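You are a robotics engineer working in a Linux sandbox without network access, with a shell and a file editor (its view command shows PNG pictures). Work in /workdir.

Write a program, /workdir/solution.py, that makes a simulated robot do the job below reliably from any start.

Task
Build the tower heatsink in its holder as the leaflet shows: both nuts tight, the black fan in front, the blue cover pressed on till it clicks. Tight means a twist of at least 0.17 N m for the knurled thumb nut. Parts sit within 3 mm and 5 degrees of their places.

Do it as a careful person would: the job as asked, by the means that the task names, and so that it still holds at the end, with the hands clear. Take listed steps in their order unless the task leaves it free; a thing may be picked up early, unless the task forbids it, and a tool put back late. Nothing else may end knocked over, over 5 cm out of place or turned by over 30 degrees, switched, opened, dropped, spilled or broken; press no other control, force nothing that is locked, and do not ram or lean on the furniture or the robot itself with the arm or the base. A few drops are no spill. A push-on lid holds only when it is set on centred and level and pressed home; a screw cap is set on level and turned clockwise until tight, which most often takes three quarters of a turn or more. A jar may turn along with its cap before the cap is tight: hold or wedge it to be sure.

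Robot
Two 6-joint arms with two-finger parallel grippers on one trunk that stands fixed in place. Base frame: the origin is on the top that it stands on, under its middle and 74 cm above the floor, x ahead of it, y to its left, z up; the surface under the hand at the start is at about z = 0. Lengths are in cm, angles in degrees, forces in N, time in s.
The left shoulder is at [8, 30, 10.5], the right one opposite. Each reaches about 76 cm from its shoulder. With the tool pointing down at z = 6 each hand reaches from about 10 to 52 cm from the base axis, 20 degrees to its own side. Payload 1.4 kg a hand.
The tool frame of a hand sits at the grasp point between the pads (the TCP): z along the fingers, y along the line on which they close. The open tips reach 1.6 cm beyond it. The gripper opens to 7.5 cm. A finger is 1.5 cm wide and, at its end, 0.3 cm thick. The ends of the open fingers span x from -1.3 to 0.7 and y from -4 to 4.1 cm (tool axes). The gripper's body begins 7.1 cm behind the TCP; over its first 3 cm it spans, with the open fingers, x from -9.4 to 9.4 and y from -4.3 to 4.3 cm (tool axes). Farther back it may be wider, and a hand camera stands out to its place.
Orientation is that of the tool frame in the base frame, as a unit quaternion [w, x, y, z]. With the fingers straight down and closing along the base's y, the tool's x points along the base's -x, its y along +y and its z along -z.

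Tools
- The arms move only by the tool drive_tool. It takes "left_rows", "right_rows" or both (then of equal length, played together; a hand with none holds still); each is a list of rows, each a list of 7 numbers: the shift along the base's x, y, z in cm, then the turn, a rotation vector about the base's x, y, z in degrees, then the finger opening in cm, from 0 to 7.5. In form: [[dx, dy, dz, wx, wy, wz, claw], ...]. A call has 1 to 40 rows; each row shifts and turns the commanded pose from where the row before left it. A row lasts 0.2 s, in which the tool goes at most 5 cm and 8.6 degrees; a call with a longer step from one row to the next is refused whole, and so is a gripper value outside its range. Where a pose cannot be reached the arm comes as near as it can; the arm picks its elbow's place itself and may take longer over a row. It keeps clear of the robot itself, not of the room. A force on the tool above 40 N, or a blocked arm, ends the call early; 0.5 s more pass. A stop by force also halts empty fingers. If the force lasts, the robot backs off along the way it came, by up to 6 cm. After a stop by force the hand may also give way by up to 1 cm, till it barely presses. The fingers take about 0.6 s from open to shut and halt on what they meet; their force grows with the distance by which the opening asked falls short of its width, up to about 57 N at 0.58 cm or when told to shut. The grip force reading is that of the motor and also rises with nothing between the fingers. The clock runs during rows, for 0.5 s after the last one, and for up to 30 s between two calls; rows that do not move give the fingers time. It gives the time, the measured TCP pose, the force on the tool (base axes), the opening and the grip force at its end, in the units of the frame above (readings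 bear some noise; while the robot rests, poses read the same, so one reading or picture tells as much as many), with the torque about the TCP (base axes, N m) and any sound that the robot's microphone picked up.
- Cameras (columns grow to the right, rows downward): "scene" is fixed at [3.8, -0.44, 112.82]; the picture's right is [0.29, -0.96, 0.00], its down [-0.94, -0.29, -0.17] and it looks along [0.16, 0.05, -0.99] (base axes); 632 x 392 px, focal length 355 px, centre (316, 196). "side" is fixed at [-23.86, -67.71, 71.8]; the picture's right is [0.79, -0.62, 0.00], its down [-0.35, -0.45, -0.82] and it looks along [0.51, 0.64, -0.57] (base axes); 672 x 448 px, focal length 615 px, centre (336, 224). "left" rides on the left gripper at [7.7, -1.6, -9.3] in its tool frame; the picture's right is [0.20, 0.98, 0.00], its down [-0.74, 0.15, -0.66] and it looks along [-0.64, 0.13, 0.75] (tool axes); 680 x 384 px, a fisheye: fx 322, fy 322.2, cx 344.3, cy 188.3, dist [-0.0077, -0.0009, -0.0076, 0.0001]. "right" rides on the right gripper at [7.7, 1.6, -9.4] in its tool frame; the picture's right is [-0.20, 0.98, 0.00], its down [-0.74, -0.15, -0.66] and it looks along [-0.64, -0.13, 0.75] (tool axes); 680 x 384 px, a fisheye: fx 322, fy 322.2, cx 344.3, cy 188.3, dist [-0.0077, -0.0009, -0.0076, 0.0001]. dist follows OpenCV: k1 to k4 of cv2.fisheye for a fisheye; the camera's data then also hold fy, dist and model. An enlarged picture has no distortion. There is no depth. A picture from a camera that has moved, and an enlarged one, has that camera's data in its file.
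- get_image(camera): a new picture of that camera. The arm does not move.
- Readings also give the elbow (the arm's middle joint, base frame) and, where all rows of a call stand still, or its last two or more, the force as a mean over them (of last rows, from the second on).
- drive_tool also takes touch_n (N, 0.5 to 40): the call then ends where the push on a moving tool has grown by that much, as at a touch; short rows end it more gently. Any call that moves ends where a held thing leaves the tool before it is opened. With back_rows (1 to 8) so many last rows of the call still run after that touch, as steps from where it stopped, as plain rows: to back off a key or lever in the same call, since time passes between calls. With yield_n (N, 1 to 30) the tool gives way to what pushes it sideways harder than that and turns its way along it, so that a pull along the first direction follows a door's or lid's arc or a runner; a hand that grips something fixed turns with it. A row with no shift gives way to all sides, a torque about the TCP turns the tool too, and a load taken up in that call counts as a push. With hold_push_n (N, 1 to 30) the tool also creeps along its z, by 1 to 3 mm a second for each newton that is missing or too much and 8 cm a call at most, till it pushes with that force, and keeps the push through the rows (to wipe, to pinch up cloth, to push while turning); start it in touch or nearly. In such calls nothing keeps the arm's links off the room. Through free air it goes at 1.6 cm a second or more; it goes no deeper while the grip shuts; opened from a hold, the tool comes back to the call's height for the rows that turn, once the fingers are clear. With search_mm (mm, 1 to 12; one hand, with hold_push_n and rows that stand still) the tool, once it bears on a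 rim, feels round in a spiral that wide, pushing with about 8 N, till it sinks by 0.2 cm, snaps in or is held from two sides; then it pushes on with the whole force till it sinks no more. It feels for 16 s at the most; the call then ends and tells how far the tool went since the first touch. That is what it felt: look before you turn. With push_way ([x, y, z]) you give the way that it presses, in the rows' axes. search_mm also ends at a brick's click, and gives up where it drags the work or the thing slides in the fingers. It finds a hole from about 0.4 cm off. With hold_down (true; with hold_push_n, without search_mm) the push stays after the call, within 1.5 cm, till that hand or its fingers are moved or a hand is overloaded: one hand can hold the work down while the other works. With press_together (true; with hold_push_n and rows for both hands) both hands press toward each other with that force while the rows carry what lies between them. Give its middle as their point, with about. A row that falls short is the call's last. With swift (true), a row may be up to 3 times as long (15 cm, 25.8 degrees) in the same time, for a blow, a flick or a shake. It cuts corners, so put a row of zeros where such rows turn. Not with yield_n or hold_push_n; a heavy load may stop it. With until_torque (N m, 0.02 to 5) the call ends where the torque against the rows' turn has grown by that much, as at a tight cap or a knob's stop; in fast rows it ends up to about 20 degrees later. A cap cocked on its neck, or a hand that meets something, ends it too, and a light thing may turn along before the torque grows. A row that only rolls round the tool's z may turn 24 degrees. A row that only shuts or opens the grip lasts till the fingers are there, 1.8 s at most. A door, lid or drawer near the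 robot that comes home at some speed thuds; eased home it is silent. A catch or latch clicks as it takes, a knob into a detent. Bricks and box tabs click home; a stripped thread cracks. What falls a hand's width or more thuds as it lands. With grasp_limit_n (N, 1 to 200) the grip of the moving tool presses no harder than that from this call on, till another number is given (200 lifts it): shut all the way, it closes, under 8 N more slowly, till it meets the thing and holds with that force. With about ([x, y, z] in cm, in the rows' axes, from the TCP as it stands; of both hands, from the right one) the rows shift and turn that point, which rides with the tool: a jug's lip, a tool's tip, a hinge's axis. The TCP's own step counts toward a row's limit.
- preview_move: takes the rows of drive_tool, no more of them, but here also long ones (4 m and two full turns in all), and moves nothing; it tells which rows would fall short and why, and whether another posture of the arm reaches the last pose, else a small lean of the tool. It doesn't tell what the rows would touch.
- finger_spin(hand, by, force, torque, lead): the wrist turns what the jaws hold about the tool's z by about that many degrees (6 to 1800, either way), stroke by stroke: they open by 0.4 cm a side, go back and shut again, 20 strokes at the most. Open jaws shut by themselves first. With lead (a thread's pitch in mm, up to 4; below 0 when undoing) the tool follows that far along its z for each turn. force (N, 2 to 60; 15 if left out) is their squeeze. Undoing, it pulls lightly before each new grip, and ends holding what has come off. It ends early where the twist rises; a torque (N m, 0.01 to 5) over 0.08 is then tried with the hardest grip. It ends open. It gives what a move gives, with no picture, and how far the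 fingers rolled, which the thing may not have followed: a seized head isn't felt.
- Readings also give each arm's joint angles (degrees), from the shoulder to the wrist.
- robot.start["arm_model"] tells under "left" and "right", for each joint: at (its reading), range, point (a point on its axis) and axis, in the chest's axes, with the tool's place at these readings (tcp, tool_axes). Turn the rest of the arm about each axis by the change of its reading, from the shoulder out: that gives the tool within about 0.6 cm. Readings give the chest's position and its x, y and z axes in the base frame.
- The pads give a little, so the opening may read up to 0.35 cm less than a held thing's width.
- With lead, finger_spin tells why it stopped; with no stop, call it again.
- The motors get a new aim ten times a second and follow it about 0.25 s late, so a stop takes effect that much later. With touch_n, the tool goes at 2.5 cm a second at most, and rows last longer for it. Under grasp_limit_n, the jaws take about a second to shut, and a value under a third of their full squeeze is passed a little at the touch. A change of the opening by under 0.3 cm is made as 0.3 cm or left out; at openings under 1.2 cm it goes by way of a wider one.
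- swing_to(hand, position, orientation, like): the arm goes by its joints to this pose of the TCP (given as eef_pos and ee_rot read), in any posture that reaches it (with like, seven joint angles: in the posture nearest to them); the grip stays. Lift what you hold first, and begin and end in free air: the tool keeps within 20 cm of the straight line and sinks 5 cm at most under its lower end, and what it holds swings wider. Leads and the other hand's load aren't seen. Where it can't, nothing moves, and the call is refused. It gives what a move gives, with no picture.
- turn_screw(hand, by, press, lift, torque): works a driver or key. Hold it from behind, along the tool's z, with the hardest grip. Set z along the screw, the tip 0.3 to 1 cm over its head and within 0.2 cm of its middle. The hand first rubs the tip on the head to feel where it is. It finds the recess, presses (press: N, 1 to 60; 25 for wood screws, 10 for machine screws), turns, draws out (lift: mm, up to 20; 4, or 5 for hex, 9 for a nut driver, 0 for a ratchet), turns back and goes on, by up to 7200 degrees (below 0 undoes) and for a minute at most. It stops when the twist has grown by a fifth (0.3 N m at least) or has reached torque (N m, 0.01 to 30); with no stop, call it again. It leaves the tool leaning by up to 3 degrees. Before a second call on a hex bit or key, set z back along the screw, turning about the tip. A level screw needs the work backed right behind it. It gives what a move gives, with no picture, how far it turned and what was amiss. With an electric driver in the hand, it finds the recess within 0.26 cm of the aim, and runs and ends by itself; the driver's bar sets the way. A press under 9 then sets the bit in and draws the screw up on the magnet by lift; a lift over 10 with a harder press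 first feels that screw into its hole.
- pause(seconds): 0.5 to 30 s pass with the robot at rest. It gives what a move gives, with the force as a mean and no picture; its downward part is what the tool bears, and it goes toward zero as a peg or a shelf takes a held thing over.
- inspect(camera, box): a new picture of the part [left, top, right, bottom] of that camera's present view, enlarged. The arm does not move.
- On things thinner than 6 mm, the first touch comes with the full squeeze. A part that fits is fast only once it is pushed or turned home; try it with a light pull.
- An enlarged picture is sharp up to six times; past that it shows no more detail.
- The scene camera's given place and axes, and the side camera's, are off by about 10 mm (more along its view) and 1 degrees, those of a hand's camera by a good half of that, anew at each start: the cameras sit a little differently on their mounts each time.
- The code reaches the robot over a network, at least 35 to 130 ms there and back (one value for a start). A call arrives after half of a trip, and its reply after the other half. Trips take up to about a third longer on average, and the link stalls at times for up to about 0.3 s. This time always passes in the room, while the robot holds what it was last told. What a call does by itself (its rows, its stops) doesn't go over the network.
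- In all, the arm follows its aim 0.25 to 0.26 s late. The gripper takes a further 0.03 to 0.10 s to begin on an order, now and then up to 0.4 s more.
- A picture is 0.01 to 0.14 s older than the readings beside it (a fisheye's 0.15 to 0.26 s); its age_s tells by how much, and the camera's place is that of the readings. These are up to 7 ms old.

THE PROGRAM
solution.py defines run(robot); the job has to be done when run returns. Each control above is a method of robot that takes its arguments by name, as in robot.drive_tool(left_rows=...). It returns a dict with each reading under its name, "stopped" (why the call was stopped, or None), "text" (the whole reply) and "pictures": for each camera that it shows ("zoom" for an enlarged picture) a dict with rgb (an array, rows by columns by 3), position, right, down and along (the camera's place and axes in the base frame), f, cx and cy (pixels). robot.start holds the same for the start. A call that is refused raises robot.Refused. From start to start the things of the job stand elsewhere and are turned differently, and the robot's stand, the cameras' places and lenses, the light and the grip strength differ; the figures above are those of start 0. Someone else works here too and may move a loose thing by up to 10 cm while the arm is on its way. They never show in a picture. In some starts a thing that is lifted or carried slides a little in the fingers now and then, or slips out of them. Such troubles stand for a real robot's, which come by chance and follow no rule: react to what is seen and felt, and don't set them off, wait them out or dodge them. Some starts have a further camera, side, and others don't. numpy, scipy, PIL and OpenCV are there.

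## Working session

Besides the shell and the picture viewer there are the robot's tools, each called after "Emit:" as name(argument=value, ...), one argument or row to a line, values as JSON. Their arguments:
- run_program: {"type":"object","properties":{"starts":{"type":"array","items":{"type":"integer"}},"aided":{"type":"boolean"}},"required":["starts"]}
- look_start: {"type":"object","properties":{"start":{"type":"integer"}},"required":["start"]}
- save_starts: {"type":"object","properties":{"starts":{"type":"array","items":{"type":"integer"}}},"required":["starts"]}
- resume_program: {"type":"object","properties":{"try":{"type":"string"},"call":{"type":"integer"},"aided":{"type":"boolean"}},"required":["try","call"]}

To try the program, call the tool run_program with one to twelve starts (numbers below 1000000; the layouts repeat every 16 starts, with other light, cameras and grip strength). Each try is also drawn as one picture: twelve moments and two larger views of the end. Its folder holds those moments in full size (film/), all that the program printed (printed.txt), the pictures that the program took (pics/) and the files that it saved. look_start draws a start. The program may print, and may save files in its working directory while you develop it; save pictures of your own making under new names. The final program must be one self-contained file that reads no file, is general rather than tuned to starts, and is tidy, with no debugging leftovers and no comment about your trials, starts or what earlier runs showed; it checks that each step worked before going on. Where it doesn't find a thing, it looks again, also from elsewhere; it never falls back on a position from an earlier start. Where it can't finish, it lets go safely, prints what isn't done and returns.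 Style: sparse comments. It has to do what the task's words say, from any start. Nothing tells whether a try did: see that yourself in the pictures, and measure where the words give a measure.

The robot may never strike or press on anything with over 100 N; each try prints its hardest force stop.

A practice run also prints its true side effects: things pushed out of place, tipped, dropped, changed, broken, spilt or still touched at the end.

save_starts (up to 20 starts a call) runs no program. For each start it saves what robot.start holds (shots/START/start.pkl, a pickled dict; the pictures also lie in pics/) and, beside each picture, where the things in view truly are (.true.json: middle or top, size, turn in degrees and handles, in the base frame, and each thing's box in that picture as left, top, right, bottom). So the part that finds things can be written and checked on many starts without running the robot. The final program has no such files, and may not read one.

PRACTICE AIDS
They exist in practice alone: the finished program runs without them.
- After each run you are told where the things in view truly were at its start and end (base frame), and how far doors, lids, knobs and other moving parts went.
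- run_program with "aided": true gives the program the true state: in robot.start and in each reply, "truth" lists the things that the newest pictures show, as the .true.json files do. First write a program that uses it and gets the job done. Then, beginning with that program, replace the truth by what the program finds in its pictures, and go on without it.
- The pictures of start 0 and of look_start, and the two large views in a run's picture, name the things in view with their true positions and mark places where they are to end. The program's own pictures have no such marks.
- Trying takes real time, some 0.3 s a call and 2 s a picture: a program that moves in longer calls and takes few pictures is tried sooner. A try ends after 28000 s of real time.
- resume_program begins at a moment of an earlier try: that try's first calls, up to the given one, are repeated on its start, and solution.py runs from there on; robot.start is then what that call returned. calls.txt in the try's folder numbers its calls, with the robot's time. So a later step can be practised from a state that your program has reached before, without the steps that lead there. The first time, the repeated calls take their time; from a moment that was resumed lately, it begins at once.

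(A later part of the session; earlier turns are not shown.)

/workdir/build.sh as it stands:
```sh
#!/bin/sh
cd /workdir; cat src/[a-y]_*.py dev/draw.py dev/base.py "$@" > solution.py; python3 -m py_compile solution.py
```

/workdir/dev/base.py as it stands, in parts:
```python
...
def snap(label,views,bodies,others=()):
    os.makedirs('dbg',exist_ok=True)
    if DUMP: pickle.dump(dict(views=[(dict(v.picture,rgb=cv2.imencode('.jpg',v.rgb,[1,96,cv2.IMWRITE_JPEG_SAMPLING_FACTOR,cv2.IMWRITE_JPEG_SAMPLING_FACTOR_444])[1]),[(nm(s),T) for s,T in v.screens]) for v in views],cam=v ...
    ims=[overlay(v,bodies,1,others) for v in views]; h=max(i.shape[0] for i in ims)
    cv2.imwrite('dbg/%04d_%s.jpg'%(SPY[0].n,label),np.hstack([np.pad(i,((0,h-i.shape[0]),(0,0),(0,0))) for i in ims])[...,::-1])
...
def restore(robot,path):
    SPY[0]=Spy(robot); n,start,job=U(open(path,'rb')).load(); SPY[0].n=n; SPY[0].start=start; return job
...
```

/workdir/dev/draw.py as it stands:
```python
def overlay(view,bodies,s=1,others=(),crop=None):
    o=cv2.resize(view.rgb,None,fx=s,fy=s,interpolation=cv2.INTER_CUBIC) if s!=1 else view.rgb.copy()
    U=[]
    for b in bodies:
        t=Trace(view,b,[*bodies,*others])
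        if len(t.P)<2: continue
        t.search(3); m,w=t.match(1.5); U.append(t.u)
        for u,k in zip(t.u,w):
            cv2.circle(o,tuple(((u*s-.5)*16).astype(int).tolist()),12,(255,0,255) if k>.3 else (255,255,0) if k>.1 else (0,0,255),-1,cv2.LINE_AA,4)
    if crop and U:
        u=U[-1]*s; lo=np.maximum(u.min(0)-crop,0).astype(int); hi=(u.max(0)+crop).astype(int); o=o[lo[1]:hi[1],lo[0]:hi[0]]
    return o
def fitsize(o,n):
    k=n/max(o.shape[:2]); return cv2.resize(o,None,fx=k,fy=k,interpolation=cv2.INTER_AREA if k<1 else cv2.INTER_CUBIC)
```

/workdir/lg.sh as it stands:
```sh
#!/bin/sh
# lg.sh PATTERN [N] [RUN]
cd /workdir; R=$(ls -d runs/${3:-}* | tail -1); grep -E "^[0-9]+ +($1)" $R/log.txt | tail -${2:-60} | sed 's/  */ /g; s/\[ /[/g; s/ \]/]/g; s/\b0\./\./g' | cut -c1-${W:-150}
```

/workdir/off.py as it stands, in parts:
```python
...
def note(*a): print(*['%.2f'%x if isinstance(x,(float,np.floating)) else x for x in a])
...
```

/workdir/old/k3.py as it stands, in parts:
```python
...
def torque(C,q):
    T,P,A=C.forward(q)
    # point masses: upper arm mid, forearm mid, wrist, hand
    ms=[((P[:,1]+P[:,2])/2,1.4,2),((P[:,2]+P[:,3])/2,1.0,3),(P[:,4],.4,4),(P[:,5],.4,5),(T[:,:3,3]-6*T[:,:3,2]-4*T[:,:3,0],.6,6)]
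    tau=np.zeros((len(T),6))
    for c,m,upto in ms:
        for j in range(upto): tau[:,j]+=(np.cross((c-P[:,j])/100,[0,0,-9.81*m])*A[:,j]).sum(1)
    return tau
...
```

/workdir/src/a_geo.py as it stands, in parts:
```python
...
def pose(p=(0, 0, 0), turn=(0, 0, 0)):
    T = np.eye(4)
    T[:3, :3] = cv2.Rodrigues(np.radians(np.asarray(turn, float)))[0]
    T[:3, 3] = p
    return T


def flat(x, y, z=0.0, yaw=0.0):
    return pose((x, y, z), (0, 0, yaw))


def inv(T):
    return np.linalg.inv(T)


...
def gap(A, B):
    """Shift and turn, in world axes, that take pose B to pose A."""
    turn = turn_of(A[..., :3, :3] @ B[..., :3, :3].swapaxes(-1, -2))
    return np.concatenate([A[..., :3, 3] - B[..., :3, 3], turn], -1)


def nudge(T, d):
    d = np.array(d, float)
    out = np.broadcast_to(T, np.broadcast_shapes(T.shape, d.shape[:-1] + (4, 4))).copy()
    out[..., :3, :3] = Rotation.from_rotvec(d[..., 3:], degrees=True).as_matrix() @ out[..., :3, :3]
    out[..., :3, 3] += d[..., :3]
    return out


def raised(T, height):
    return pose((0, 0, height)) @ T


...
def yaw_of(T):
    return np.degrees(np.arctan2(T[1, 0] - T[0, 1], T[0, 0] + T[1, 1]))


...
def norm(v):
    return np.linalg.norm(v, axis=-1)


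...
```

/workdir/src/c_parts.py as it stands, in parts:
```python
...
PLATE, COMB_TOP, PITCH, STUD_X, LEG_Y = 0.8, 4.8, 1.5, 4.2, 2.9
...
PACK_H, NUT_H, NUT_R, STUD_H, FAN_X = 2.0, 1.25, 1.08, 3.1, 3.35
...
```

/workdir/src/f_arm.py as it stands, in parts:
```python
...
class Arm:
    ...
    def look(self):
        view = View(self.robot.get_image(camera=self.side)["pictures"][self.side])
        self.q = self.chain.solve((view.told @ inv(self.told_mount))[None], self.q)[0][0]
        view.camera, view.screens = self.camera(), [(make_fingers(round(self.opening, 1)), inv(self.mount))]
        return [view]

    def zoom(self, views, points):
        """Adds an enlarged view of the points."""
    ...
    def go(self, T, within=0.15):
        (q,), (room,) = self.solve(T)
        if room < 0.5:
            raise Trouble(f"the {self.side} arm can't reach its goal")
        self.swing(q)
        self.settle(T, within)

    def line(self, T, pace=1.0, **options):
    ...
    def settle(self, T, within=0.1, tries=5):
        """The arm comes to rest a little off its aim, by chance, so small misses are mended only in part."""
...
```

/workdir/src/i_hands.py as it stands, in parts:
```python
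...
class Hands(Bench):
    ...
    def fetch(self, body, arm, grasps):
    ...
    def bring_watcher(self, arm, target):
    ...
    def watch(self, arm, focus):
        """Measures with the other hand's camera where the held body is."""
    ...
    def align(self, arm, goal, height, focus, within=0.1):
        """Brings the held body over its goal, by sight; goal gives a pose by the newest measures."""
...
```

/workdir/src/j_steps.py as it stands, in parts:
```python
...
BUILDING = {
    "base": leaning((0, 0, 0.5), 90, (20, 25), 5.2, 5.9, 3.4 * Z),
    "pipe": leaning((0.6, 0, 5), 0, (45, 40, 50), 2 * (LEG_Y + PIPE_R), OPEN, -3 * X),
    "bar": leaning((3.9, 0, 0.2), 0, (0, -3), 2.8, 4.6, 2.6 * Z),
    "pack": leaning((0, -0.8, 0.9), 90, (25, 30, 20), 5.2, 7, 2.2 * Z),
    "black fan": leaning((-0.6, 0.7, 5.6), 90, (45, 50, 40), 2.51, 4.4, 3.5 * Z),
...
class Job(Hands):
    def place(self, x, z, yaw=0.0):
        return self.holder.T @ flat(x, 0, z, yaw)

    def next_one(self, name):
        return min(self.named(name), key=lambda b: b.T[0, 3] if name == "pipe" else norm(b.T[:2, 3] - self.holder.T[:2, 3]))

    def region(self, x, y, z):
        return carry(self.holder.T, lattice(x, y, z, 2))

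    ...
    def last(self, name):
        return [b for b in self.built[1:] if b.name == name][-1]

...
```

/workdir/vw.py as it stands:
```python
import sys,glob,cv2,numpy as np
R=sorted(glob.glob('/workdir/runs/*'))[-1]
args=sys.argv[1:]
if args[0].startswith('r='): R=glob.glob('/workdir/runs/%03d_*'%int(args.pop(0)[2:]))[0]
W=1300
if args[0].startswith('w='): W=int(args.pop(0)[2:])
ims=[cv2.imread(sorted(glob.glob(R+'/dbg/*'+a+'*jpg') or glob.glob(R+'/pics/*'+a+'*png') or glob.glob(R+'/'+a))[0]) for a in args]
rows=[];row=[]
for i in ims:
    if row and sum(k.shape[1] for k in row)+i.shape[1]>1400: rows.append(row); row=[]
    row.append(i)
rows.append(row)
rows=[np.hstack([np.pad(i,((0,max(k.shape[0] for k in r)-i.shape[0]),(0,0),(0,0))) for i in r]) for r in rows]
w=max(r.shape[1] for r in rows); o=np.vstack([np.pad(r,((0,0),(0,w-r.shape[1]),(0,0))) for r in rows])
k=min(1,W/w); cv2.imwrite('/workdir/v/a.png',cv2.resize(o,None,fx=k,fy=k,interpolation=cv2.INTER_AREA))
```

View /workdir/v/a.png

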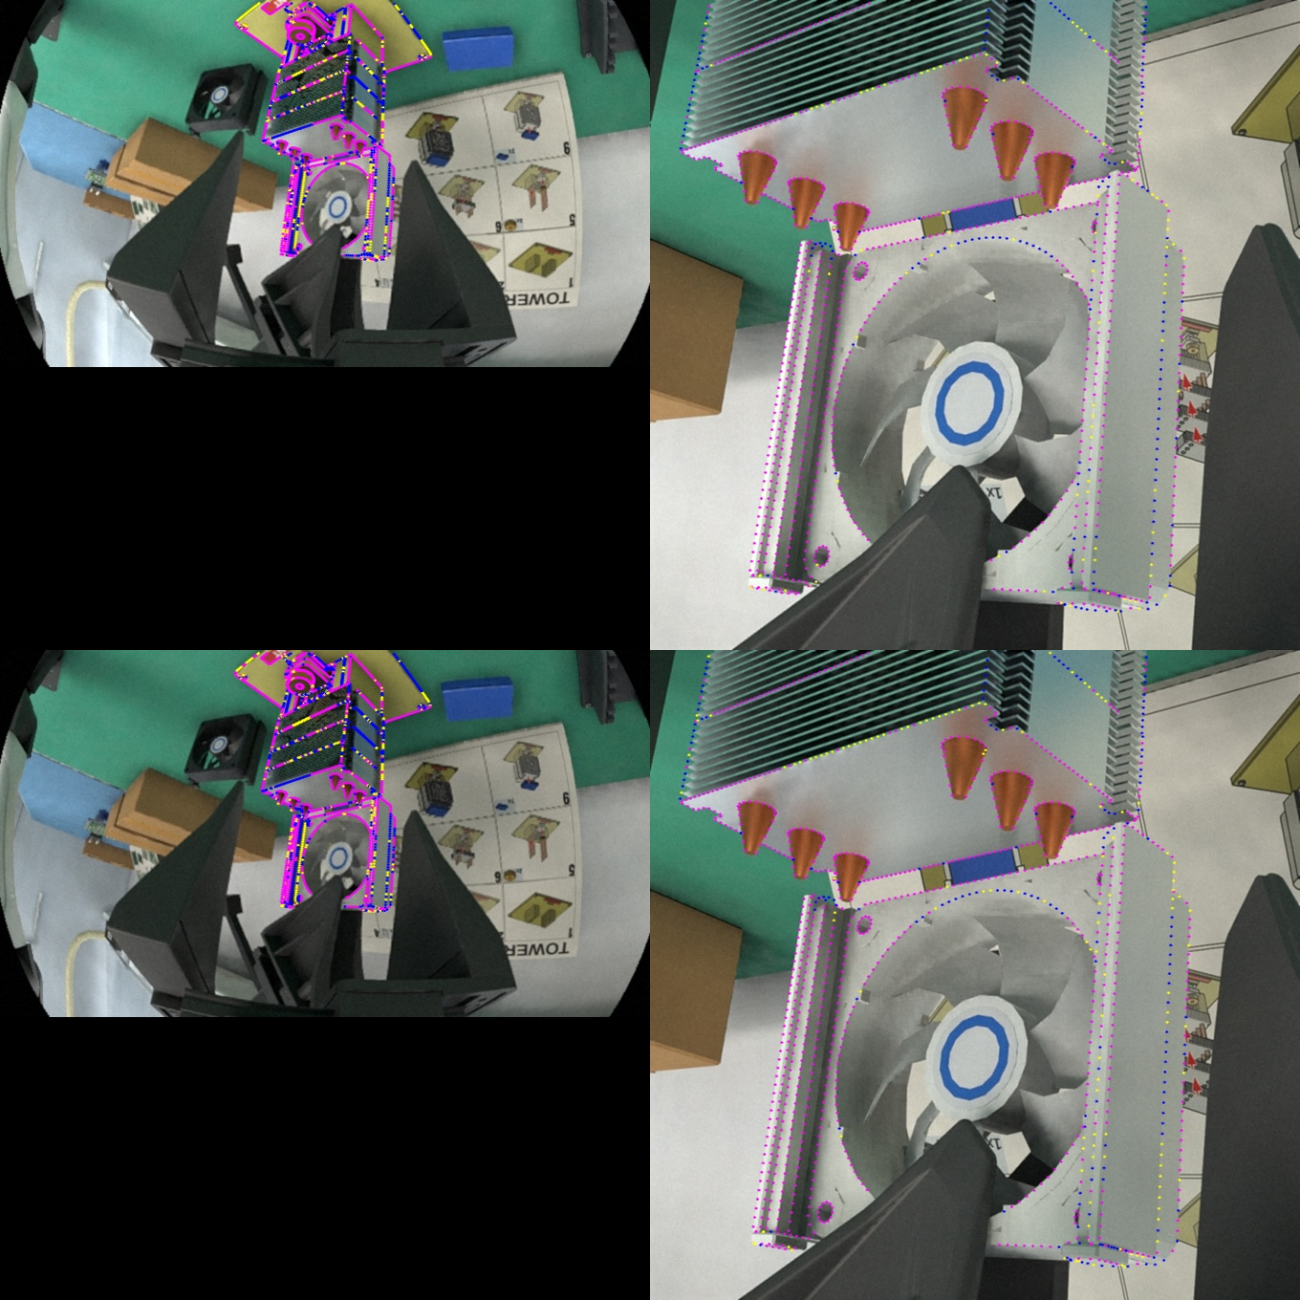

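```bash
cd /workdir && grep -B1 "^# feed" runs/030*/moves.txt | grep -v "^--" | paste - - | sed 's/  */ /g; s/\[ /[/g; s/ \]/]/g; s/\b0\./\./g' | sed -E 's/drive.*(F\[[^]]*\]) (M\[[^]]*\]).*feed \[[^]]*\] (\[[^]]*\]).*/\1 \2 \3/'; python3 vw.py r=28 0541_rib 0543_rib 0527_rib 0529_rib
```

```text
540 F[1.82 -.86 7.65] M[-.39 .17 .01] [-.09 .05 -.18 .23 -.15 -.06]
541 F[-.69 -.7 4.88] M[-.35 .15 .02] [-.06 .05 -.19 .34 -.11 .05]
542 F[-.74 -.64 5.12] M[-.33 .12 .01] [-.06 .06 -.19 .34 -.11 .05]
543 F[.01 -.57 4.09] M[-.26 .13 .03] [.04 -.08 -.16 .35 .01 -.25]
544 F[-1.74 -1.18 2.98] M[-.12 .11 .05] [-.04 .06 -.16 .24 .21 -.09]
545 F[1.4 -.31 6.] M[-.29 .14 .03] [-.03 .03 -.15 .34 .16 -.19]
546 F[-2.59 -.54 3.74] M[-.24 .14 -.03] [.05 -.08 -.17 .42 .15 -.37]
547 F[-.88 -1.73 5.23] M[-.31 .17 .] [-.04 .11 -.21 .42 .24 -.16]
548 F[1.7 -.31 7.59] M[-.39 .17 -.03] [.02 .01 -.16 .57 .15 -.37]
557 F[1.66 -.85 7.41] M[-.36 .18 -.02] [.05 .04 -.12 .16 -.41 -.15]
558 F[1.5 -.38 7.51] M[-.43 .2 .02] [.05 .05 -.13 .26 -.67 -.16]
559 F[1.44 -.46 7.1] M[-.36 .15 .02] [.04 .06 -.11 .3 -.62 -.06]
560 F[1.93 -.29 7.07] M[-.32 .15 .03] [.05 -. -.09 .33 -.74 -.19]
561 F[.69 .14 5.48] M[-.31 .15 -.01] [.04 .07 -.09 .51 -.78 -.11]
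562 F[1.61 -.57 8.27] M[-.42 .19 -.01] [.03 .06 -.1 .62 -1.03 -.13]
563 F[-1.91 .26 1.87] M[-.15 .06 -.02] [.09 -.05 -.07 .62 -.97 -.28]
564 F[1.76 -.02 8.04] M[-.38 .18 .02] [-.01 .09 -.06 .66 -.99 -.02]
565 F[2.41 .32 8.05] M[-.33 .15 .05] [.03 -.03 -.05 1.03 -1.36 .]
571 F[1.69 -.22 7.46] M[-.37 .19 .06] [-.02 .06 -.11 .09 -.27 .03]
572 F[1.34 -.58 7.63] M[-.39 .22 .03] [-.02 .05 -.11 .13 -.24 -.04]
573 F[1.4 -.52 7.49] M[-.39 .16 .06] [-.02 .06 -.1 .2 -.47 -.13]
574 F[1.39 -.27 6.41] M[-.31 .14 .01] [.07 -.06 -.08 .2 -.47 -.14]
575 F[-1.88 -.51 3.64] M[-.22 .12 -.03] [. .07 -.13 .27 -.33 -.25]
576 F[1.25 -.45 8.58] M[-.4 .18 .05] [-.01 .06 -.13 .35 -.47 -.13]
577 F[-2.02 .17 2.29] M[-.17 .09 -.02] [.1 -.06 -.1 .43 -.48 -.31]
578 F[1.91 -.37 8.17] M[-.4 .18 .05] [-.04 .11 -.11 .48 -.61 -.01]
579 F[1.46 .13 7.44] M[-.36 .15 .01] [.05 -.05 -.09 .64 -.55 -.16]
585 F[1.51 -.93 7.8] M[-.38 .17 .02] [-.05 .05 -.09 .09 -.28 -.18]
586 F[-.96 -1.05 4.77] M[-.3 .12 .] [-. .02 -.1 .17 -.21 -.16]
587 F[-.73 -.55 4.9] M[-.3 .12 .] [-. .03 -.1 .17 -.21 -.16]
588 F[1.61 -.59 7.59] M[-.41 .18 .] [-.01 -.01 -.08 .17 -.36 -.22]
589 F[-1.81 -.86 3.81] M[-.24 .13 -.03] [-.02 .06 -.1 .17 -.35 -.21]
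590 F[1.58 .17 7.34] M[-.35 .18 .05] [-. .02 -.08 .35 -.48 -.35]
591 F[-2.25 -.09 1.53] M[-.12 .09 -.03] [.06 -.05 -.08 .28 -.19 -.41]
592 F[.65 -1.23 6.93] M[-.32 .17 .] [-.04 .11 -.09 .35 -.24 -.08]
593 F[.91 -.16 5.1] M[-.29 .12 -.02] [.01 -.03 -.08 .46 -.37 -.39]
```

View /workdir/v/a.png

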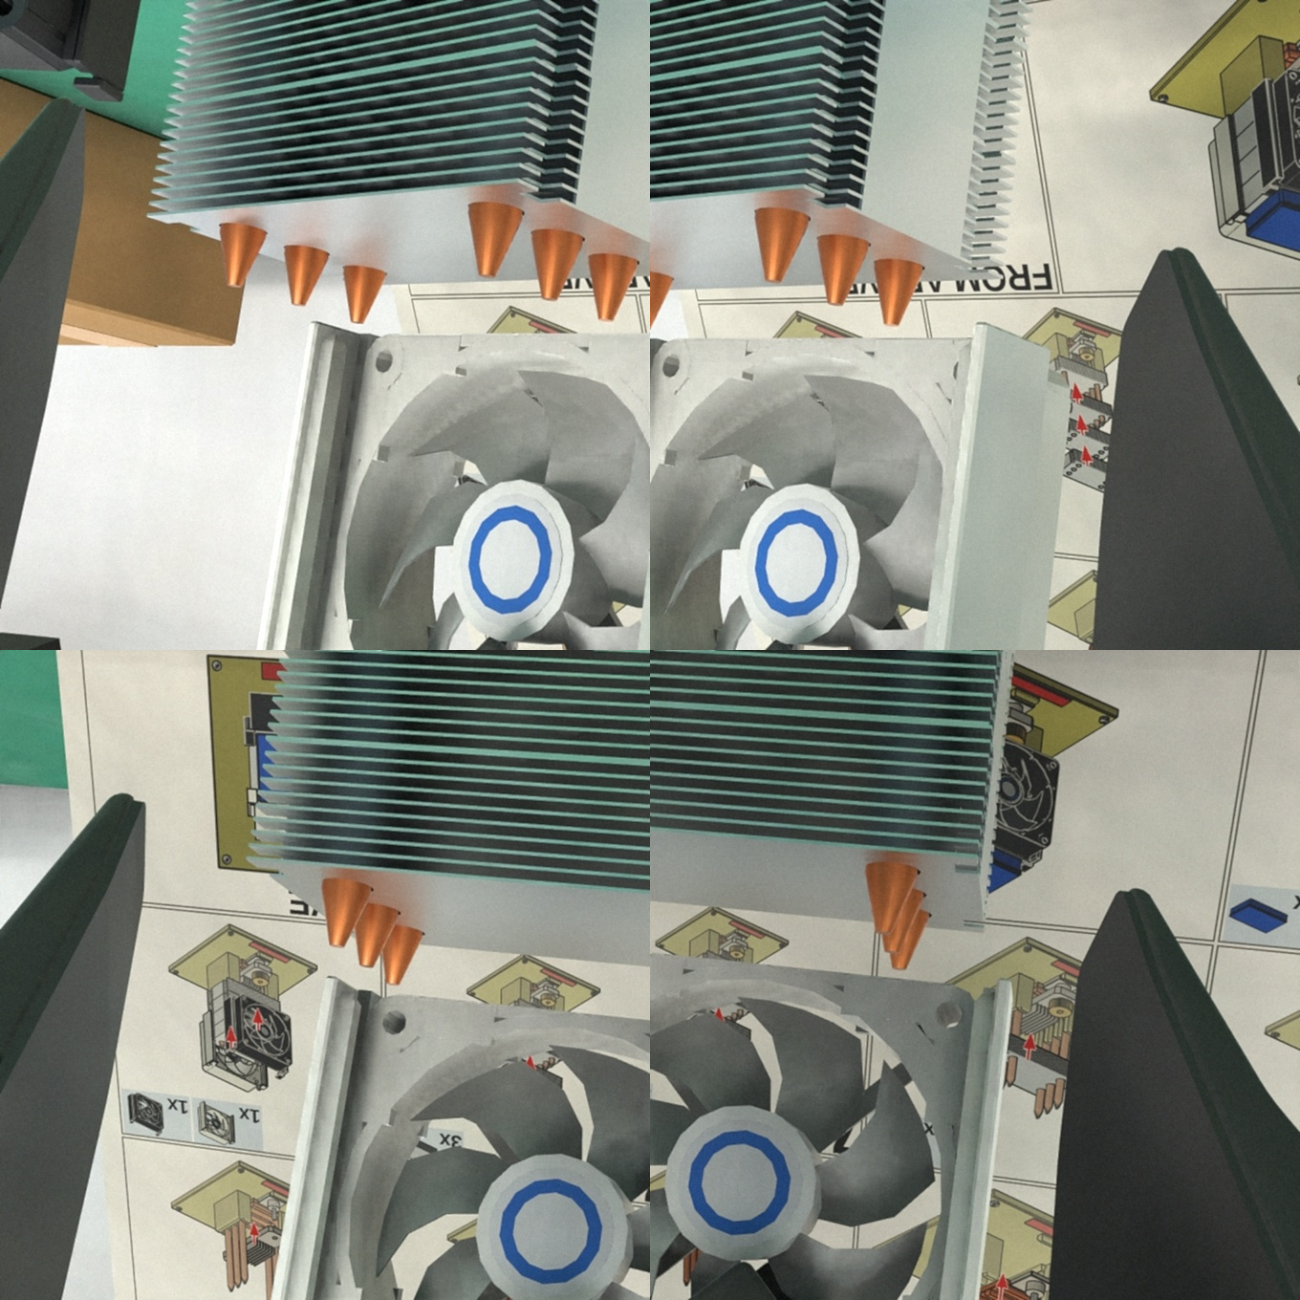

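```bash
cd /workdir && cat > dev/t2.py <<'E'
def run(robot):
    j=self=restore(robot,'/workdir/runs/025_start3/ck_pack3.pkl'); arm=j.right; name='white fan'; side=1; yaw=180
    self.fetch(self.next_one(name), arm, BUILDING[name])
    focus = self.region((side * 1, side * 5.2), (-4.5, 4.5), (11, 21))
    def goal():
        T = self.last("pack").T
        return flat(*T[:2, 3], 0, yaw_of(T)) @ flat(side * FAN_X, 0, COMB_TOP, yaw)
    arm.go(raised(goal(), 4 * PACK_H + 1.5) @ inv(arm.grip), 0.3)
    self.bring_watcher(arm, self.place(side * 2, 15)[:3, 3])
    self.align(arm, goal, 8.5, focus)
    T=raised(goal(),8); eye=j.left
    for n,d in enumerate([(0,0,0),(0,-.12,0),(0,-.24,0),(0,.12,0),(.12,0,0),(-.12,0,0),(.12,-.12,0),(-.12,-.12,0),(.24,-.12,0),(-.24,-.12,0),(0,-.12,1.5),(0,-.12,-1.5),(0,-.36,0)]):
        S=pose((*d[:2],0))@T@flat(0,0,0,d[2])@inv(arm.grip)
        arm.line(raised(S,0.3)); arm.settle(raised(S,0.3),0.06,4); a=gap(arm.load,T)
        arm.line(raised(S,-0.6),0.15); b=gap(arm.load,T); f=arm.force; m=arm.torque
        if n<3:
            for y in (-4,4):
                v=eye.look(); eye.zoom(v,j.region((1.5,2.5),(y-.3,y+.3),(12.5,13.5))); snap('rib',v[1:],[])
        arm.line(raised(S,-1.2),0.15)
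        note(d,a[[0,1,2,5]],b[[0,1,2,5]],f[2],m[:2],'|',gap(arm.load,T)[[0,1,2,5]],arm.force[2],arm.torque[:2])
        arm.line(raised(S,0.5),0.3)
        if n%4==3: j.watch(arm,focus); T=raised(goal(),8)
E
./build.sh dev/t2.py
```

```text
(no output)
```

Emit:
resume_program(
  try="025_start3",
  call=486,
  aided=true,
)

```text
start 3: the program ran to its end; ended at 1420 s after 146 calls; force stops 0; side effects: tw fan rear is still touched; picture: runs/031_start3/film.png
truly, at the start (base frame, cm): copper base block middle [28.2, 19.4, 1.6], turned 58.0 degrees; looped heat pipe middle [40.6, 18.5, 7.0], turned -90.0 degrees; looped heat pipe middle [44.4, 18.5, 7.0], turned -90.0 degrees; looped heat pipe middle [48.4, 18.5, 7.0], turned -90.0 degrees; clamp bar middle [60.1, 26.3, 0.9], turned -110.0 degrees; fin pack middle [18.6, -14.3, 1.0], turned 95.0 degrees; fin pack middle [23.1, -40.1, 1.0], turned -98.0 degrees; fin pack middle [16.2, -1.3, 1.0], turned -49.0 degrees; fin pack middle [36.5, -43.7, 1.0], turned -40.0 degrees; slide-on fan middle [35.1, -26.2, 4.2], turned -116.0 degrees; slide-on fan middle [44.8, -31.8, 4.2], turned -128.0 degrees; knurled thumb nut middle [25.6, -1.1, 0.7], turned -63.0 degrees; knurled thumb nut middle [33.5, 6.2, 0.7], turned -114.0 degrees; top cover middle [45.5, 1.7, 0.7], turned -105.0 degrees; carton middle [48.0, 43.5, 4.5], turned 0.0 degrees; tower heatsink leaflet middle [62.2, -10.5, 13.3], turned -91.0 degrees
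truly, at the end (base frame, cm): copper base block middle [37.0, -10.5, 2.4], turned 90.0 degrees; looped heat pipe middle [38.5, -10.5, 7.6], turned -90.0 degrees; looped heat pipe middle [37.0, -10.5, 7.6], turned -90.0 degrees; looped heat pipe middle [35.5, -10.5, 7.6], turned -90.0 degrees; clamp bar middle [37.0, -10.5, 3.1], turned 89.0 degrees; fin pack middle [37.0, -10.4, 5.8], turned 90.0 degrees; fin pack middle [37.1, -10.5, 9.8], turned 90.0 degrees; fin pack middle [37.1, -10.5, 7.8], turned -90.0 degrees; fin pack middle [37.1, -10.5, 11.8], turned 89.0 degrees; slide-on fan middle [35.1, -26.2, 4.2], turned -116.0 degrees; slide-on fan middle [40.2, -10.7, 17.6], turned 90.0 degrees; knurled thumb nut middle [32.8, -10.5, 3.7], turned -69.0 degrees; knurled thumb nut middle [41.2, -10.5, 3.7], turned 80.0 degrees; top cover middle [45.5, 1.7, 0.7], turned -105.0 degrees; tower heatsink leaflet middle [62.2, -10.5, 13.3], turned -91.0 degrees
```

```bash
cd /workdir && W=170 ./lg.sh "watch|align|\(" 80; R=$(ls -d runs/* | tail -1); python3 vw.py $(ls $R/dbg | grep rib.jpg | head -4 | cut -c1-8)
```

```text
513 watchers 29 [.69 -.64 -.33]
520 watch .50 [.18 -.13 -.04 -.04 .25 .08] [.04 .04 .03 .16 .19 .18]
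520 align .50 [-.26 .13 .04 .1 -.17 -.14] TRUE [3.5 . 17.5] yaw 90.0 tilt 0 | mine [3.58 -.05 17.41] -89.8 .2
523 watch .50 [.01 -. .02 .06 -.01 .09] [.04 .04 .03 .15 .18 .17]
523 align .50 [-. -. -.03 -.05 .09 -.25] TRUE [3.2 .1 17.5] yaw 90.0 tilt 0 | mine [3.3 .06 17.48] -89.7 .1
534 (0, 0, 0) [-.04 -.01 .38 .28] [-.02 .1 -.18 -.21] 9.65 [-.49 .24] | [-.02 .29 -.29 -.18] 14.88 [-.48 .3]
546 (0, -.12, 0) [.04 -.18 .32 .14] [-.1 .19 -.19 .15] 8.10 [.05 .13] | [-.07 .27 -.31 .29] 15.13 [-.49 .21]
557 (0, -.24, 0) [-.07 -.26 .26 -.01] [-.03 .12 -.16 .4] 8.40 [.07 .13] | [.07 .24 -.31 .28] 15.46 [-.47 .23]
563 (0, .12, 0) [.02 .07 .27 .27] [.08 .61 -.18 .05] 6.89 [.07 .12] | [.05 .61 -.28 .02] 15.46 [-.43 .32]
566 watch .49 [-.1 -.29 .08 -1.93 -.01 -.14] [.04 .04 .02 .14 .18 .18]
573 (.12, 0, 0) [.13 .06 .22 .01] [.04 .14 -.09 .08] 8.96 [-.49 .23] | [.06 .72 -.41 .25] 10.49 [-.51 .27]
581 (-.12, 0, 0) [-.19 .01 .27 -.1] [-.16 .5 .01 .32] 6.40 [.11 .09] | [-.11 .88 -.16 .47] 10.03 [.14 .16]
589 (.12, -.12, 0) [.05 -.25 .3 -.11] [.09 .46 -.01 .27] 6.70 [.15 .07] | [.14 .85 -.23 .67] 9.93 [.19 .12]
594 (-.12, -.12, 0) [-.12 -.07 .27 .09] [-.09 .47 -.01 .49] 6.40 [.13 .11] | [-.04 .82 -.21 .64] 11.43 [.07 .16]
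597 watch .45 [-.14 -.36 .08 -3.23 1.08 .15] [.04 .04 .03 .16 .2 .19]
604 (.24, -.12, 0) [.29 -.19 .14 .05] [.22 .14 -.24 .15] 5.64 [.03 .09] | [.22 .25 -.4 .14] 14.42 [-.48 .32]
611 (-.24, -.12, 0) [-.18 -.08 .29 -.14] [-.13 .35 -.07 .06] 5.95 [.02 .04] | [-.13 .43 -.15 -.09] 12.54 [-.49 .33]
617 (0, -.12, 1.5) [.05 -.15 .34 1.39] [-.03 .32 -.04 1.89] 5.96 [.1 .06] | [-.03 .46 -.19 1.85] 13.94 [-.45 .29]
621 (0, -.12, -1.5) [.05 -.13 .22 -1.42] [-.09 .01 -.64 -1.3] .51 [.05 .02] | [-.08 .02 -1.22 -1.41] .17 [.03 .05]
624 watch .50 [.14 -.24 -. -2.37 -.9 -.3] [.03 .04 .02 .14 .18 .17]
631 (0, -.36, 0) [.06 -.44 .22 .02] [-.07 -.17 -.1 .21] 8.48 [-.42 .11] | [-.04 .13 -.23 .34] 12.29 [-.47 .24]
```

View /workdir/v/a.png

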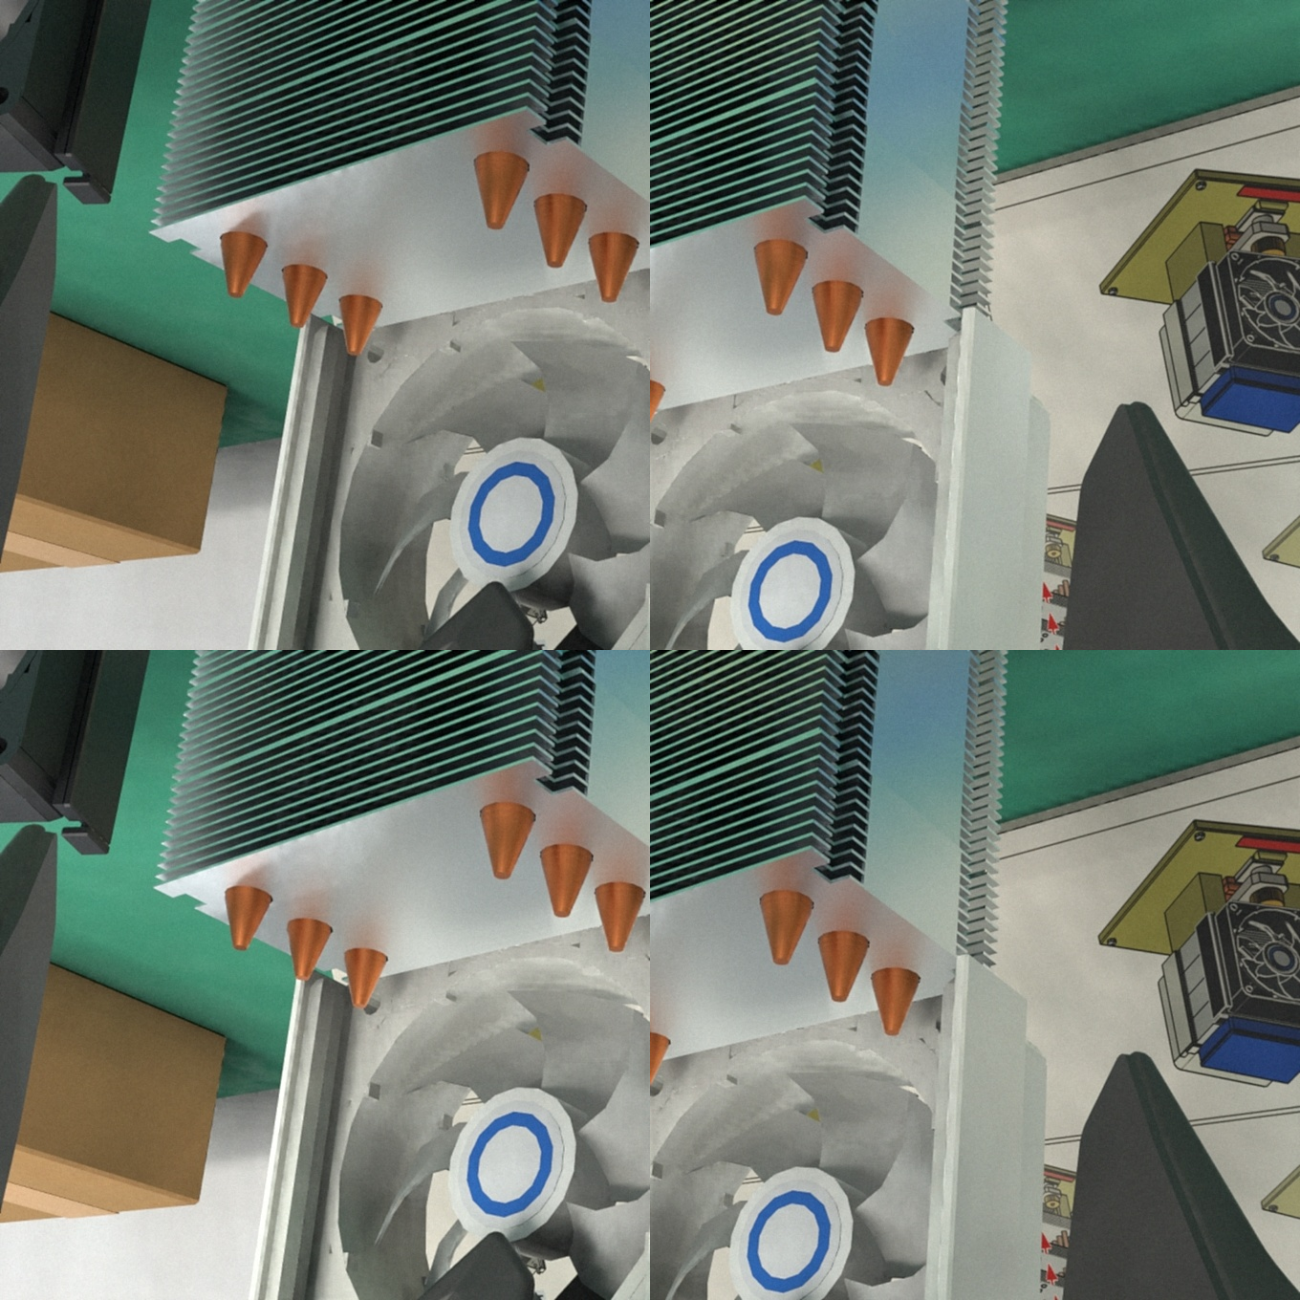

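```bash
cd /workdir && cat > dev/t2.py <<'E'
def run(robot):
    j=self=restore(robot,'/workdir/runs/025_start3/ck_pack3.pkl'); arm=j.right; name='white fan'; side=1; yaw=180
    self.fetch(self.next_one(name), arm, BUILDING[name])
    focus = self.region((side * 1, side * 5.2), (-4.5, 4.5), (11, 21))
    def goal():
        T = self.last("pack").T
        return flat(*T[:2, 3], 0, yaw_of(T)) @ flat(side * FAN_X, 0, COMB_TOP, yaw)
    arm.go(raised(goal(), 4 * PACK_H + 1.5) @ inv(arm.grip), 0.3)
    self.bring_watcher(arm, self.place(side * 2, 15)[:3, 3])
    self.align(arm, goal, 8.5, focus)
    T=raised(goal(),8); eye=j.left
    S=T@inv(arm.grip)
    for k in range(6):
        o=[]
        for z in (1.3,.7,.5,.3):
            arm.line(raised(S,z),0.15 if k<3 else .3); o.append(gap(arm.load,T)[:3])
        note('descent',*o)
    for n,(dx,s) in enumerate([(0,1),(0,-1),(.15,1),(-.15,-1),(.3,1),(-.3,1)]):
        S=T@inv(arm.grip); shift=np.array([dx,.2*s,0])
        for k in range(4):
            arm.line(pose(shift)@raised(S,0.8),.3); arm.line(pose(shift)@raised(S,0.25),.15); a=gap(arm.load,T)
            e=np.array([dx,.2*s,.25])-a[:3]
            if norm(e)<.07: break
            shift=shift+e
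        note('try',dx,s,k,a)
        arm.line(pose(shift)@raised(S,-0.35),0.15)
        for k in range(8):
            b=gap(arm.load,T); note('  sweep',b[[0,1,2,3]],arm.force,arm.torque[:2])
            if b[2]<-.3: break
            shift[1]-=.12*s
            arm.line(pose(shift)@raised(S,-0.35),0.15)
        shift[1]+=.06*s*k
        arm.line(pose(shift)@raised(S,-0.9),0.15); b=gap(arm.load,T); note('  deeper',b[[0,1,2,3]],arm.force,arm.torque[:2])
        arm.line(pose(shift)@raised(S,0.6),0.3)
        j.watch(arm,focus); T=raised(goal(),8)
E
./build.sh dev/t2.py
```

```text
(no output)
```

Emit:
resume_program(
  try="025_start3",
  call=486,
  aided=true,
)

```text
start 3: the program ran to its end; ended at 1464 s after 172 calls; force stops 0; side effects: tw fan rear is still touched; picture: runs/032_start3/film.png
truly, at the start (base frame, cm): copper base block middle [28.2, 19.4, 1.6], turned 58.0 degrees; looped heat pipe middle [40.6, 18.5, 7.0], turned -90.0 degrees; looped heat pipe middle [44.4, 18.5, 7.0], turned -90.0 degrees; looped heat pipe middle [48.4, 18.5, 7.0], turned -90.0 degrees; clamp bar middle [60.1, 26.3, 0.9], turned -110.0 degrees; fin pack middle [18.6, -14.3, 1.0], turned 95.0 degrees; fin pack middle [23.1, -40.1, 1.0], turned -98.0 degrees; fin pack middle [16.2, -1.3, 1.0], turned -49.0 degrees; fin pack middle [36.5, -43.7, 1.0], turned -40.0 degrees; slide-on fan middle [35.1, -26.2, 4.2], turned -116.0 degrees; slide-on fan middle [44.8, -31.8, 4.2], turned -128.0 degrees; knurled thumb nut middle [25.6, -1.1, 0.7], turned -63.0 degrees; knurled thumb nut middle [33.5, 6.2, 0.7], turned -114.0 degrees; top cover middle [45.5, 1.7, 0.7], turned -105.0 degrees; carton middle [48.0, 43.5, 4.5], turned 0.0 degrees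; tower heatsink leaflet middle [62.2, -10.5, 13.3], turned -91.0 degrees
truly, at the end (base frame, cm): copper base block middle [37.0, -10.5, 2.4], turned 89.0 degrees; looped heat pipe middle [38.5, -10.5, 7.6], turned -90.0 degrees; looped heat pipe middle [37.0, -10.5, 7.6], turned -90.0 degrees; looped heat pipe middle [35.5, -10.5, 7.6], turned -90.0 degrees; clamp bar middle [37.0, -10.5, 3.1], turned 89.0 degrees; fin pack middle [37.0, -10.5, 5.8], turned 90.0 degrees; fin pack middle [37.0, -10.5, 9.8], turned 90.0 degrees; fin pack middle [37.0, -10.5, 7.8], turned -90.0 degrees; fin pack middle [37.0, -10.5, 11.8], turned 89.0 degrees; slide-on fan middle [35.1, -26.2, 4.2], turned -116.0 degrees; slide-on fan middle [40.0, -10.8, 17.7], turned 90.0 degrees; knurled thumb nut middle [32.8, -10.4, 3.7], turned -69.0 degrees; knurled thumb nut middle [41.2, -10.6, 3.7], turned 79.0 degrees; top cover middle [45.5, 1.7, 0.7], turned -105.0 degrees; tower heatsink leaflet middle [62.2, -10.5, 13.3], turned -91.0 degrees
```

```bash
cd /workdir && W=110 ./lg.sh "watch |desc|try|sweep|deeper" 90
```

```text
520 watch .50 [.19 -.12 -.09 .16 -.21 -.15] [.04 .04 .03 .15 .19 .18]
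524 descent [.1 .17 1.49] [-.08 .11 .83] [-.18 .08 .49] [-.22 .1 .3]
528 descent [.01 .2 1.5] [-.23 .07 .69] [-.15 .11 .59] [-.09 .11 .39]
532 descent [.03 .16 1.4] [-.18 .09 .62] [-.18 .13 .52] [-.16 .14 .31]
536 descent [-.01 .14 1.37] [-.17 .11 .77] [-.17 .07 .47] [-.1 .11 .31]
540 descent [-.06 .16 1.34] [-.25 .05 .64] [-.19 .06 .55] [-.18 .11 .32]
544 descent [-.05 .08 1.41] [-.16 .19 .69] [-.21 .21 .48] [-.15 .14 .4]
550 try 0 1 2 [.03 .24 .23 .12 .54 .25]
551 sweep [.03 .21 -.14 .22] [1.1 -.34 5.73] [-.25 .12]
552 sweep [.05 .17 -.1 .48] [1.64 -.04 5.28] [-.27 .14]
553 sweep [.07 .12 -.1 .52] [.37 .23 2.83] [-.19 .12]
554 sweep [.1 .12 -.1 .59] [-.63 .4 1.6] [-.12 .09]
555 sweep [.07 .13 -.07 .93] [1.79 .34 4.71] [-.23 .1]
556 sweep [.1 .03 -.08 1.04] [1.02 1. 2.85] [-.13 .07]
557 sweep [.14 -.09 -.07 1.23] [-1.59 .61 .75] [-.04 .03]
558 sweep [.13 -.11 -.06 1.38] [1.52 .9 4.24] [-.13 .09]
560 deeper [.09 .2 -.25 1.65] [1.42 -.55 9.84] [-.46 .22]
563 watch .50 [-.04 -.18 .08 -1.87 .17 .] [.04 .04 .03 .14 .18 .18]
567 try 0 -1 1 [-.01 -.18 .28 -.19 .83 .18]
568 sweep [.09 -.06 -.04 .24] [2.13 .12 4.13] [-.23 .06]
569 sweep [.03 .07 -.06 .31] [1.53 -.18 4.02] [-.21 .08]
570 sweep [.01 .13 -.05 .46] [2. -.57 4.38] [-.19 .04]
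571 sweep [.06 .24 -.04 .48] [1.12 -.84 2.22] [-.18 .05]
572 sweep [.05 .35 -.04 .48] [.25 -.68 1.07] [-.08 .05]
573 sweep [.05 .45 -.04 .47] [-.17 -.59 -.12] [-.08 .02]
574 sweep [.01 .62 -.05 .47] [-.6 -.44 -.18] [.02 -.03]
575 sweep [. .75 -.03 .61] [-.41 -.33 -.6] [.01 .]
577 deeper [.14 .94 -.16 1.59] [.98 -.47 8.78] [-.37 .19]
580 watch .50 [-.04 -.18 -.01 -1.4 .12 .04] [.04 .04 .02 .14 .18 .17]
588 try .15 1 3 [.22 .27 .34 -.15 .52 .3]
589 sweep [.17 .22 -.11 .13] [1.78 -.6 5.79] [-.28 .11]
590 sweep [.18 .2 -.11 .13] [1.61 -.07 5.29] [-.3 .13]
591 sweep [.18 .14 -.09 .24] [1.71 .04 4.52] [-.23 .1]
592 sweep [.22 .11 -.09 .47] [.94 .29 2.26] [-.16 .05]
593 sweep [.23 .05 -.08 .5] [-1.03 .56 .85] [-.09 .06]
594 sweep [.24 -.12 -.07 .59] [-.71 .51 .56] [-.04 .05]
595 sweep [.23 -.18 -.1 .59] [-1.32 .49 -1.32] [.02 .]
596 sweep [.11 -.36 -.11 .6] [.05 .11 .72] [.05 .06]
598 deeper [.06 -.07 -.63 .66] [.61 -.09 .41] [.05 -.01]
601 watch .48 [.07 -.08 . -.14 -.17 -.29] [.03 .04 .02 .13 .17 .17]
607 try -.15 -1 2 [-.16 -.18 .26 .19 .37 .39]
608 sweep [-.1 -.15 -.09 .34] [2.27 -.6 6.25] [-.32 .02]
609 sweep [-.12 -.06 -.06 .45] [.25 -.66 1.92] [-.2 .04]
610 sweep [-.12 .03 -.09 .44] [1.54 -1.6 5.89] [-.33 .08]
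611 sweep [-.11 .2 -.1 .43] [1.83 -1.91 5.41] [-.36 .1]
612 sweep [-.14 .29 -.09 .43] [-1.55 -1.74 2.19] [-.18 .11]
613 sweep [-.11 .45 -.11 .5] [-1.23 -.92 1.58] [-.17 .07]
614 sweep [-.13 .57 -.07 .45] [-.43 -.88 1.11] [-.17 .08]
615 sweep [-.15 .65 -.07 .45] [-.67 -.75 1.7] [-.2 .09]
617 deeper [-.09 .87 -.19 1.5] [.78 -.82 8.47] [-.35 .19]
620 watch .51 [-.02 -.16 -. -1.34 .16 .15] [.03 .04 .02 .13 .17 .16]
628 try .30 1 3 [.17 .24 .31 .08 .39 .12]
629 sweep [.22 .18 -.13 .34] [1.66 -.55 4.82] [-.23 .1]
630 sweep [.26 .14 -.13 .37] [-.43 .02 1.1] [-.14 .06]
631 sweep [.27 .06 -.07 .53] [-.39 .38 .38] [.03 .]
632 sweep [.31 .01 -.06 .6] [-.91 .25 -.2] [-.03 .03]
633 sweep [.31 -. -.06 .6] [-.96 .63 -.83] [.04 .04]
634 sweep [.38 -.19 -.06 .61] [-1.56 .43 -1.14] [.02 .]
635 sweep [.36 -.29 -.2 .54] [.75 .28 -.03] [.03 -.03]
636 sweep [.43 -.38 -.17 .65] [.27 1.15 -.8] [.03 -.02]
638 deeper [.35 -.14 -.32 1.] [.05 -1.72 6.14] [-.36 .11]
641 watch .49 [.01 -.02 .03 -.22 -.05 .05] [.03 .04 .02 .13 .17 .16]
645 try -.30 1 1 [-.31 .16 .24 .39 .75 .52]
646 sweep [-.31 .19 -.07 .56] [1.52 -.29 5.57] [-.28 .07]
647 sweep [-.3 .18 -.05 .74] [1.13 .09 4.37] [-.23 .07]
648 sweep [-.26 .18 -.03 1.08] [.84 .49 3.98] [-.21 .08]
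649 sweep [-.23 .12 -.03 1.3] [.51 .59 2.78] [-.16 .07]
650 sweep [-.23 .08 . 1.41] [.87 .9 3.15] [-.12 .04]
651 sweep [-.21 .06 .02 1.55] [1.59 .9 3.34] [-.11 .04]
652 sweep [-.19 -.07 .01 1.49] [-1.52 .24 -.55] [.04 .03]
653 sweep [-.17 -.15 . 1.38] [-1.92 .16 -.67] [.02 .02]
655 deeper [-.22 .04 -.15 1.73] [.63 -1.25 9.33] [-.45 .14]
658 watch .51 [-.02 -.1 .02 -1.16 .04 .02] [.03 .04 .02 .13 .17 .16]
```

```bash
cd /workdir && cat > dev/t2.py <<'E'
def run(robot):
    j=self=restore(robot,'/workdir/runs/025_start3/ck_pack3.pkl'); arm=j.right; name='white fan'; side=1; yaw=180
    self.fetch(self.next_one(name), arm, BUILDING[name])
    focus = self.region((side * 1, side * 5.2), (-4.5, 4.5), (11, 21))
    def goal():
        T = self.last("pack").T
        return flat(*T[:2, 3], 0, yaw_of(T)) @ flat(side * FAN_X, 0, COMB_TOP, yaw)
    arm.go(raised(goal(), 4 * PACK_H + 1.5) @ inv(arm.grip), 0.3)
    self.bring_watcher(arm, self.place(side * 2, 15)[:3, 3])
    self.align(arm, goal, 8.7, focus)
    for n,(dx,dy) in enumerate([(.15,0),(.15,0),(.05,0),(.25,0),(.15,.12),(.15,-.12),(.35,0),(-.05,0),(.15,0),(.15,0)]):
        T=raised(goal(),8)
        def at(x,y,z,tilt): return nudge(T,(x+dx,y+dy,z,tilt,0,0))@inv(arm.grip)
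        def say(l): b=gap(arm.load,T); note('  '+l,b[[0,1,2,3,5]],arm.force,arm.torque[:2])
        note('try',dx,dy)
        arm.line(at(0,.25,1.2,-4),.3); arm.line(at(0,.25,.6,-4),.2)
        for k in range(3):
            e=gap(nudge(T,(dx,.25+dy,.6,-4,0,0)),arm.load)
            if norm(e[:3])<.1: break
            arm.aim=arm.aim+.7*(arm.q-arm.aim); arm.line(at(0,.25,1.1,-4),.3); arm.line(at(0,.25,.6,-4),.2)
        say('hover%d'%k)
        arm.line(at(0,.25,-.05,-4),.15); say('dip')
        arm.line(at(0,-.3,-.1,-4),.15); say('side')
        arm.line(at(-.05,-.3,-.7,-3),.15); say('down')
        if gap(arm.load,T)[2]<-.45: arm.line(at(-.1-dx+.15,-dy,-1.5,0),.2); say('level')
        arm.line(at(0,0,0.8,0),0.3)
        j.watch(arm,focus)
E
./build.sh dev/t2.py
```

```text
(no output)
```

Emit:
resume_program(
  try="025_start3",
  call=486,
  aided=true,
)

```text
start 3: the program ran to its end; ended at 1435 s after 132 calls; force stops 0; side effects: tw fan rear is still touched; picture: runs/033_start3/film.png
truly, at the start (base frame, cm): copper base block middle [28.2, 19.4, 1.6], turned 58.0 degrees; looped heat pipe middle [40.6, 18.5, 7.0], turned -90.0 degrees; looped heat pipe middle [44.4, 18.5, 7.0], turned -90.0 degrees; looped heat pipe middle [48.4, 18.5, 7.0], turned -90.0 degrees; clamp bar middle [60.1, 26.3, 0.9], turned -110.0 degrees; fin pack middle [18.6, -14.3, 1.0], turned 95.0 degrees; fin pack middle [23.1, -40.1, 1.0], turned -98.0 degrees; fin pack middle [16.2, -1.3, 1.0], turned -49.0 degrees; fin pack middle [36.5, -43.7, 1.0], turned -40.0 degrees; slide-on fan middle [35.1, -26.2, 4.2], turned -116.0 degrees; slide-on fan middle [44.8, -31.8, 4.2], turned -128.0 degrees; knurled thumb nut middle [25.6, -1.1, 0.7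], turned -63.0 degrees; knurled thumb nut middle [33.5, 6.2, 0.7], turned -114.0 degrees; top cover middle [45.5, 1.7, 0.7], turned -105.0 degrees; carton middle [48.0, 43.5, 4.5], turned 0.0 degrees; tower heatsink leaflet middle [62.2, -10.5, 13.3], turned -91.0 degrees
truly, at the end (base frame, cm): copper base block middle [37.0, -10.5, 2.4], turned 89.0 degrees; looped heat pipe middle [38.6, -10.5, 7.6], turned -90.0 degrees; looped heat pipe middle [37.1, -10.5, 7.6], turned -90.0 degrees; looped heat pipe middle [35.6, -10.5, 7.6], turned -90.0 degrees; clamp bar middle [37.0, -10.5, 3.1], turned 89.0 degrees; fin pack middle [37.0, -10.5, 5.8], turned 90.0 degrees; fin pack middle [37.1, -10.5, 9.8], turned 90.0 degrees; fin pack middle [37.1, -10.5, 7.8], turned -90.0 degrees; fin pack middle [37.1, -10.5, 11.8], turned 89.0 degrees; slide-on fan middle [35.1, -26.2, 4.2], turned -116.0 degrees; slide-on fan middle [40.5, -10.5, 18.0], turned 89.0 degrees; knurled thumb nut middle [32.8, -10.4, 3.7], turned -69.0 degrees; knurled thumb nut middle [41.2, -10.6, 3.7], turned 79.0 degrees; top cover middle [45.5, 1.7, 0.7], turned -105.0 degrees; tower heatsink leaflet middle [62.2, -10.5, 13.3], turned -91.0 degrees
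```

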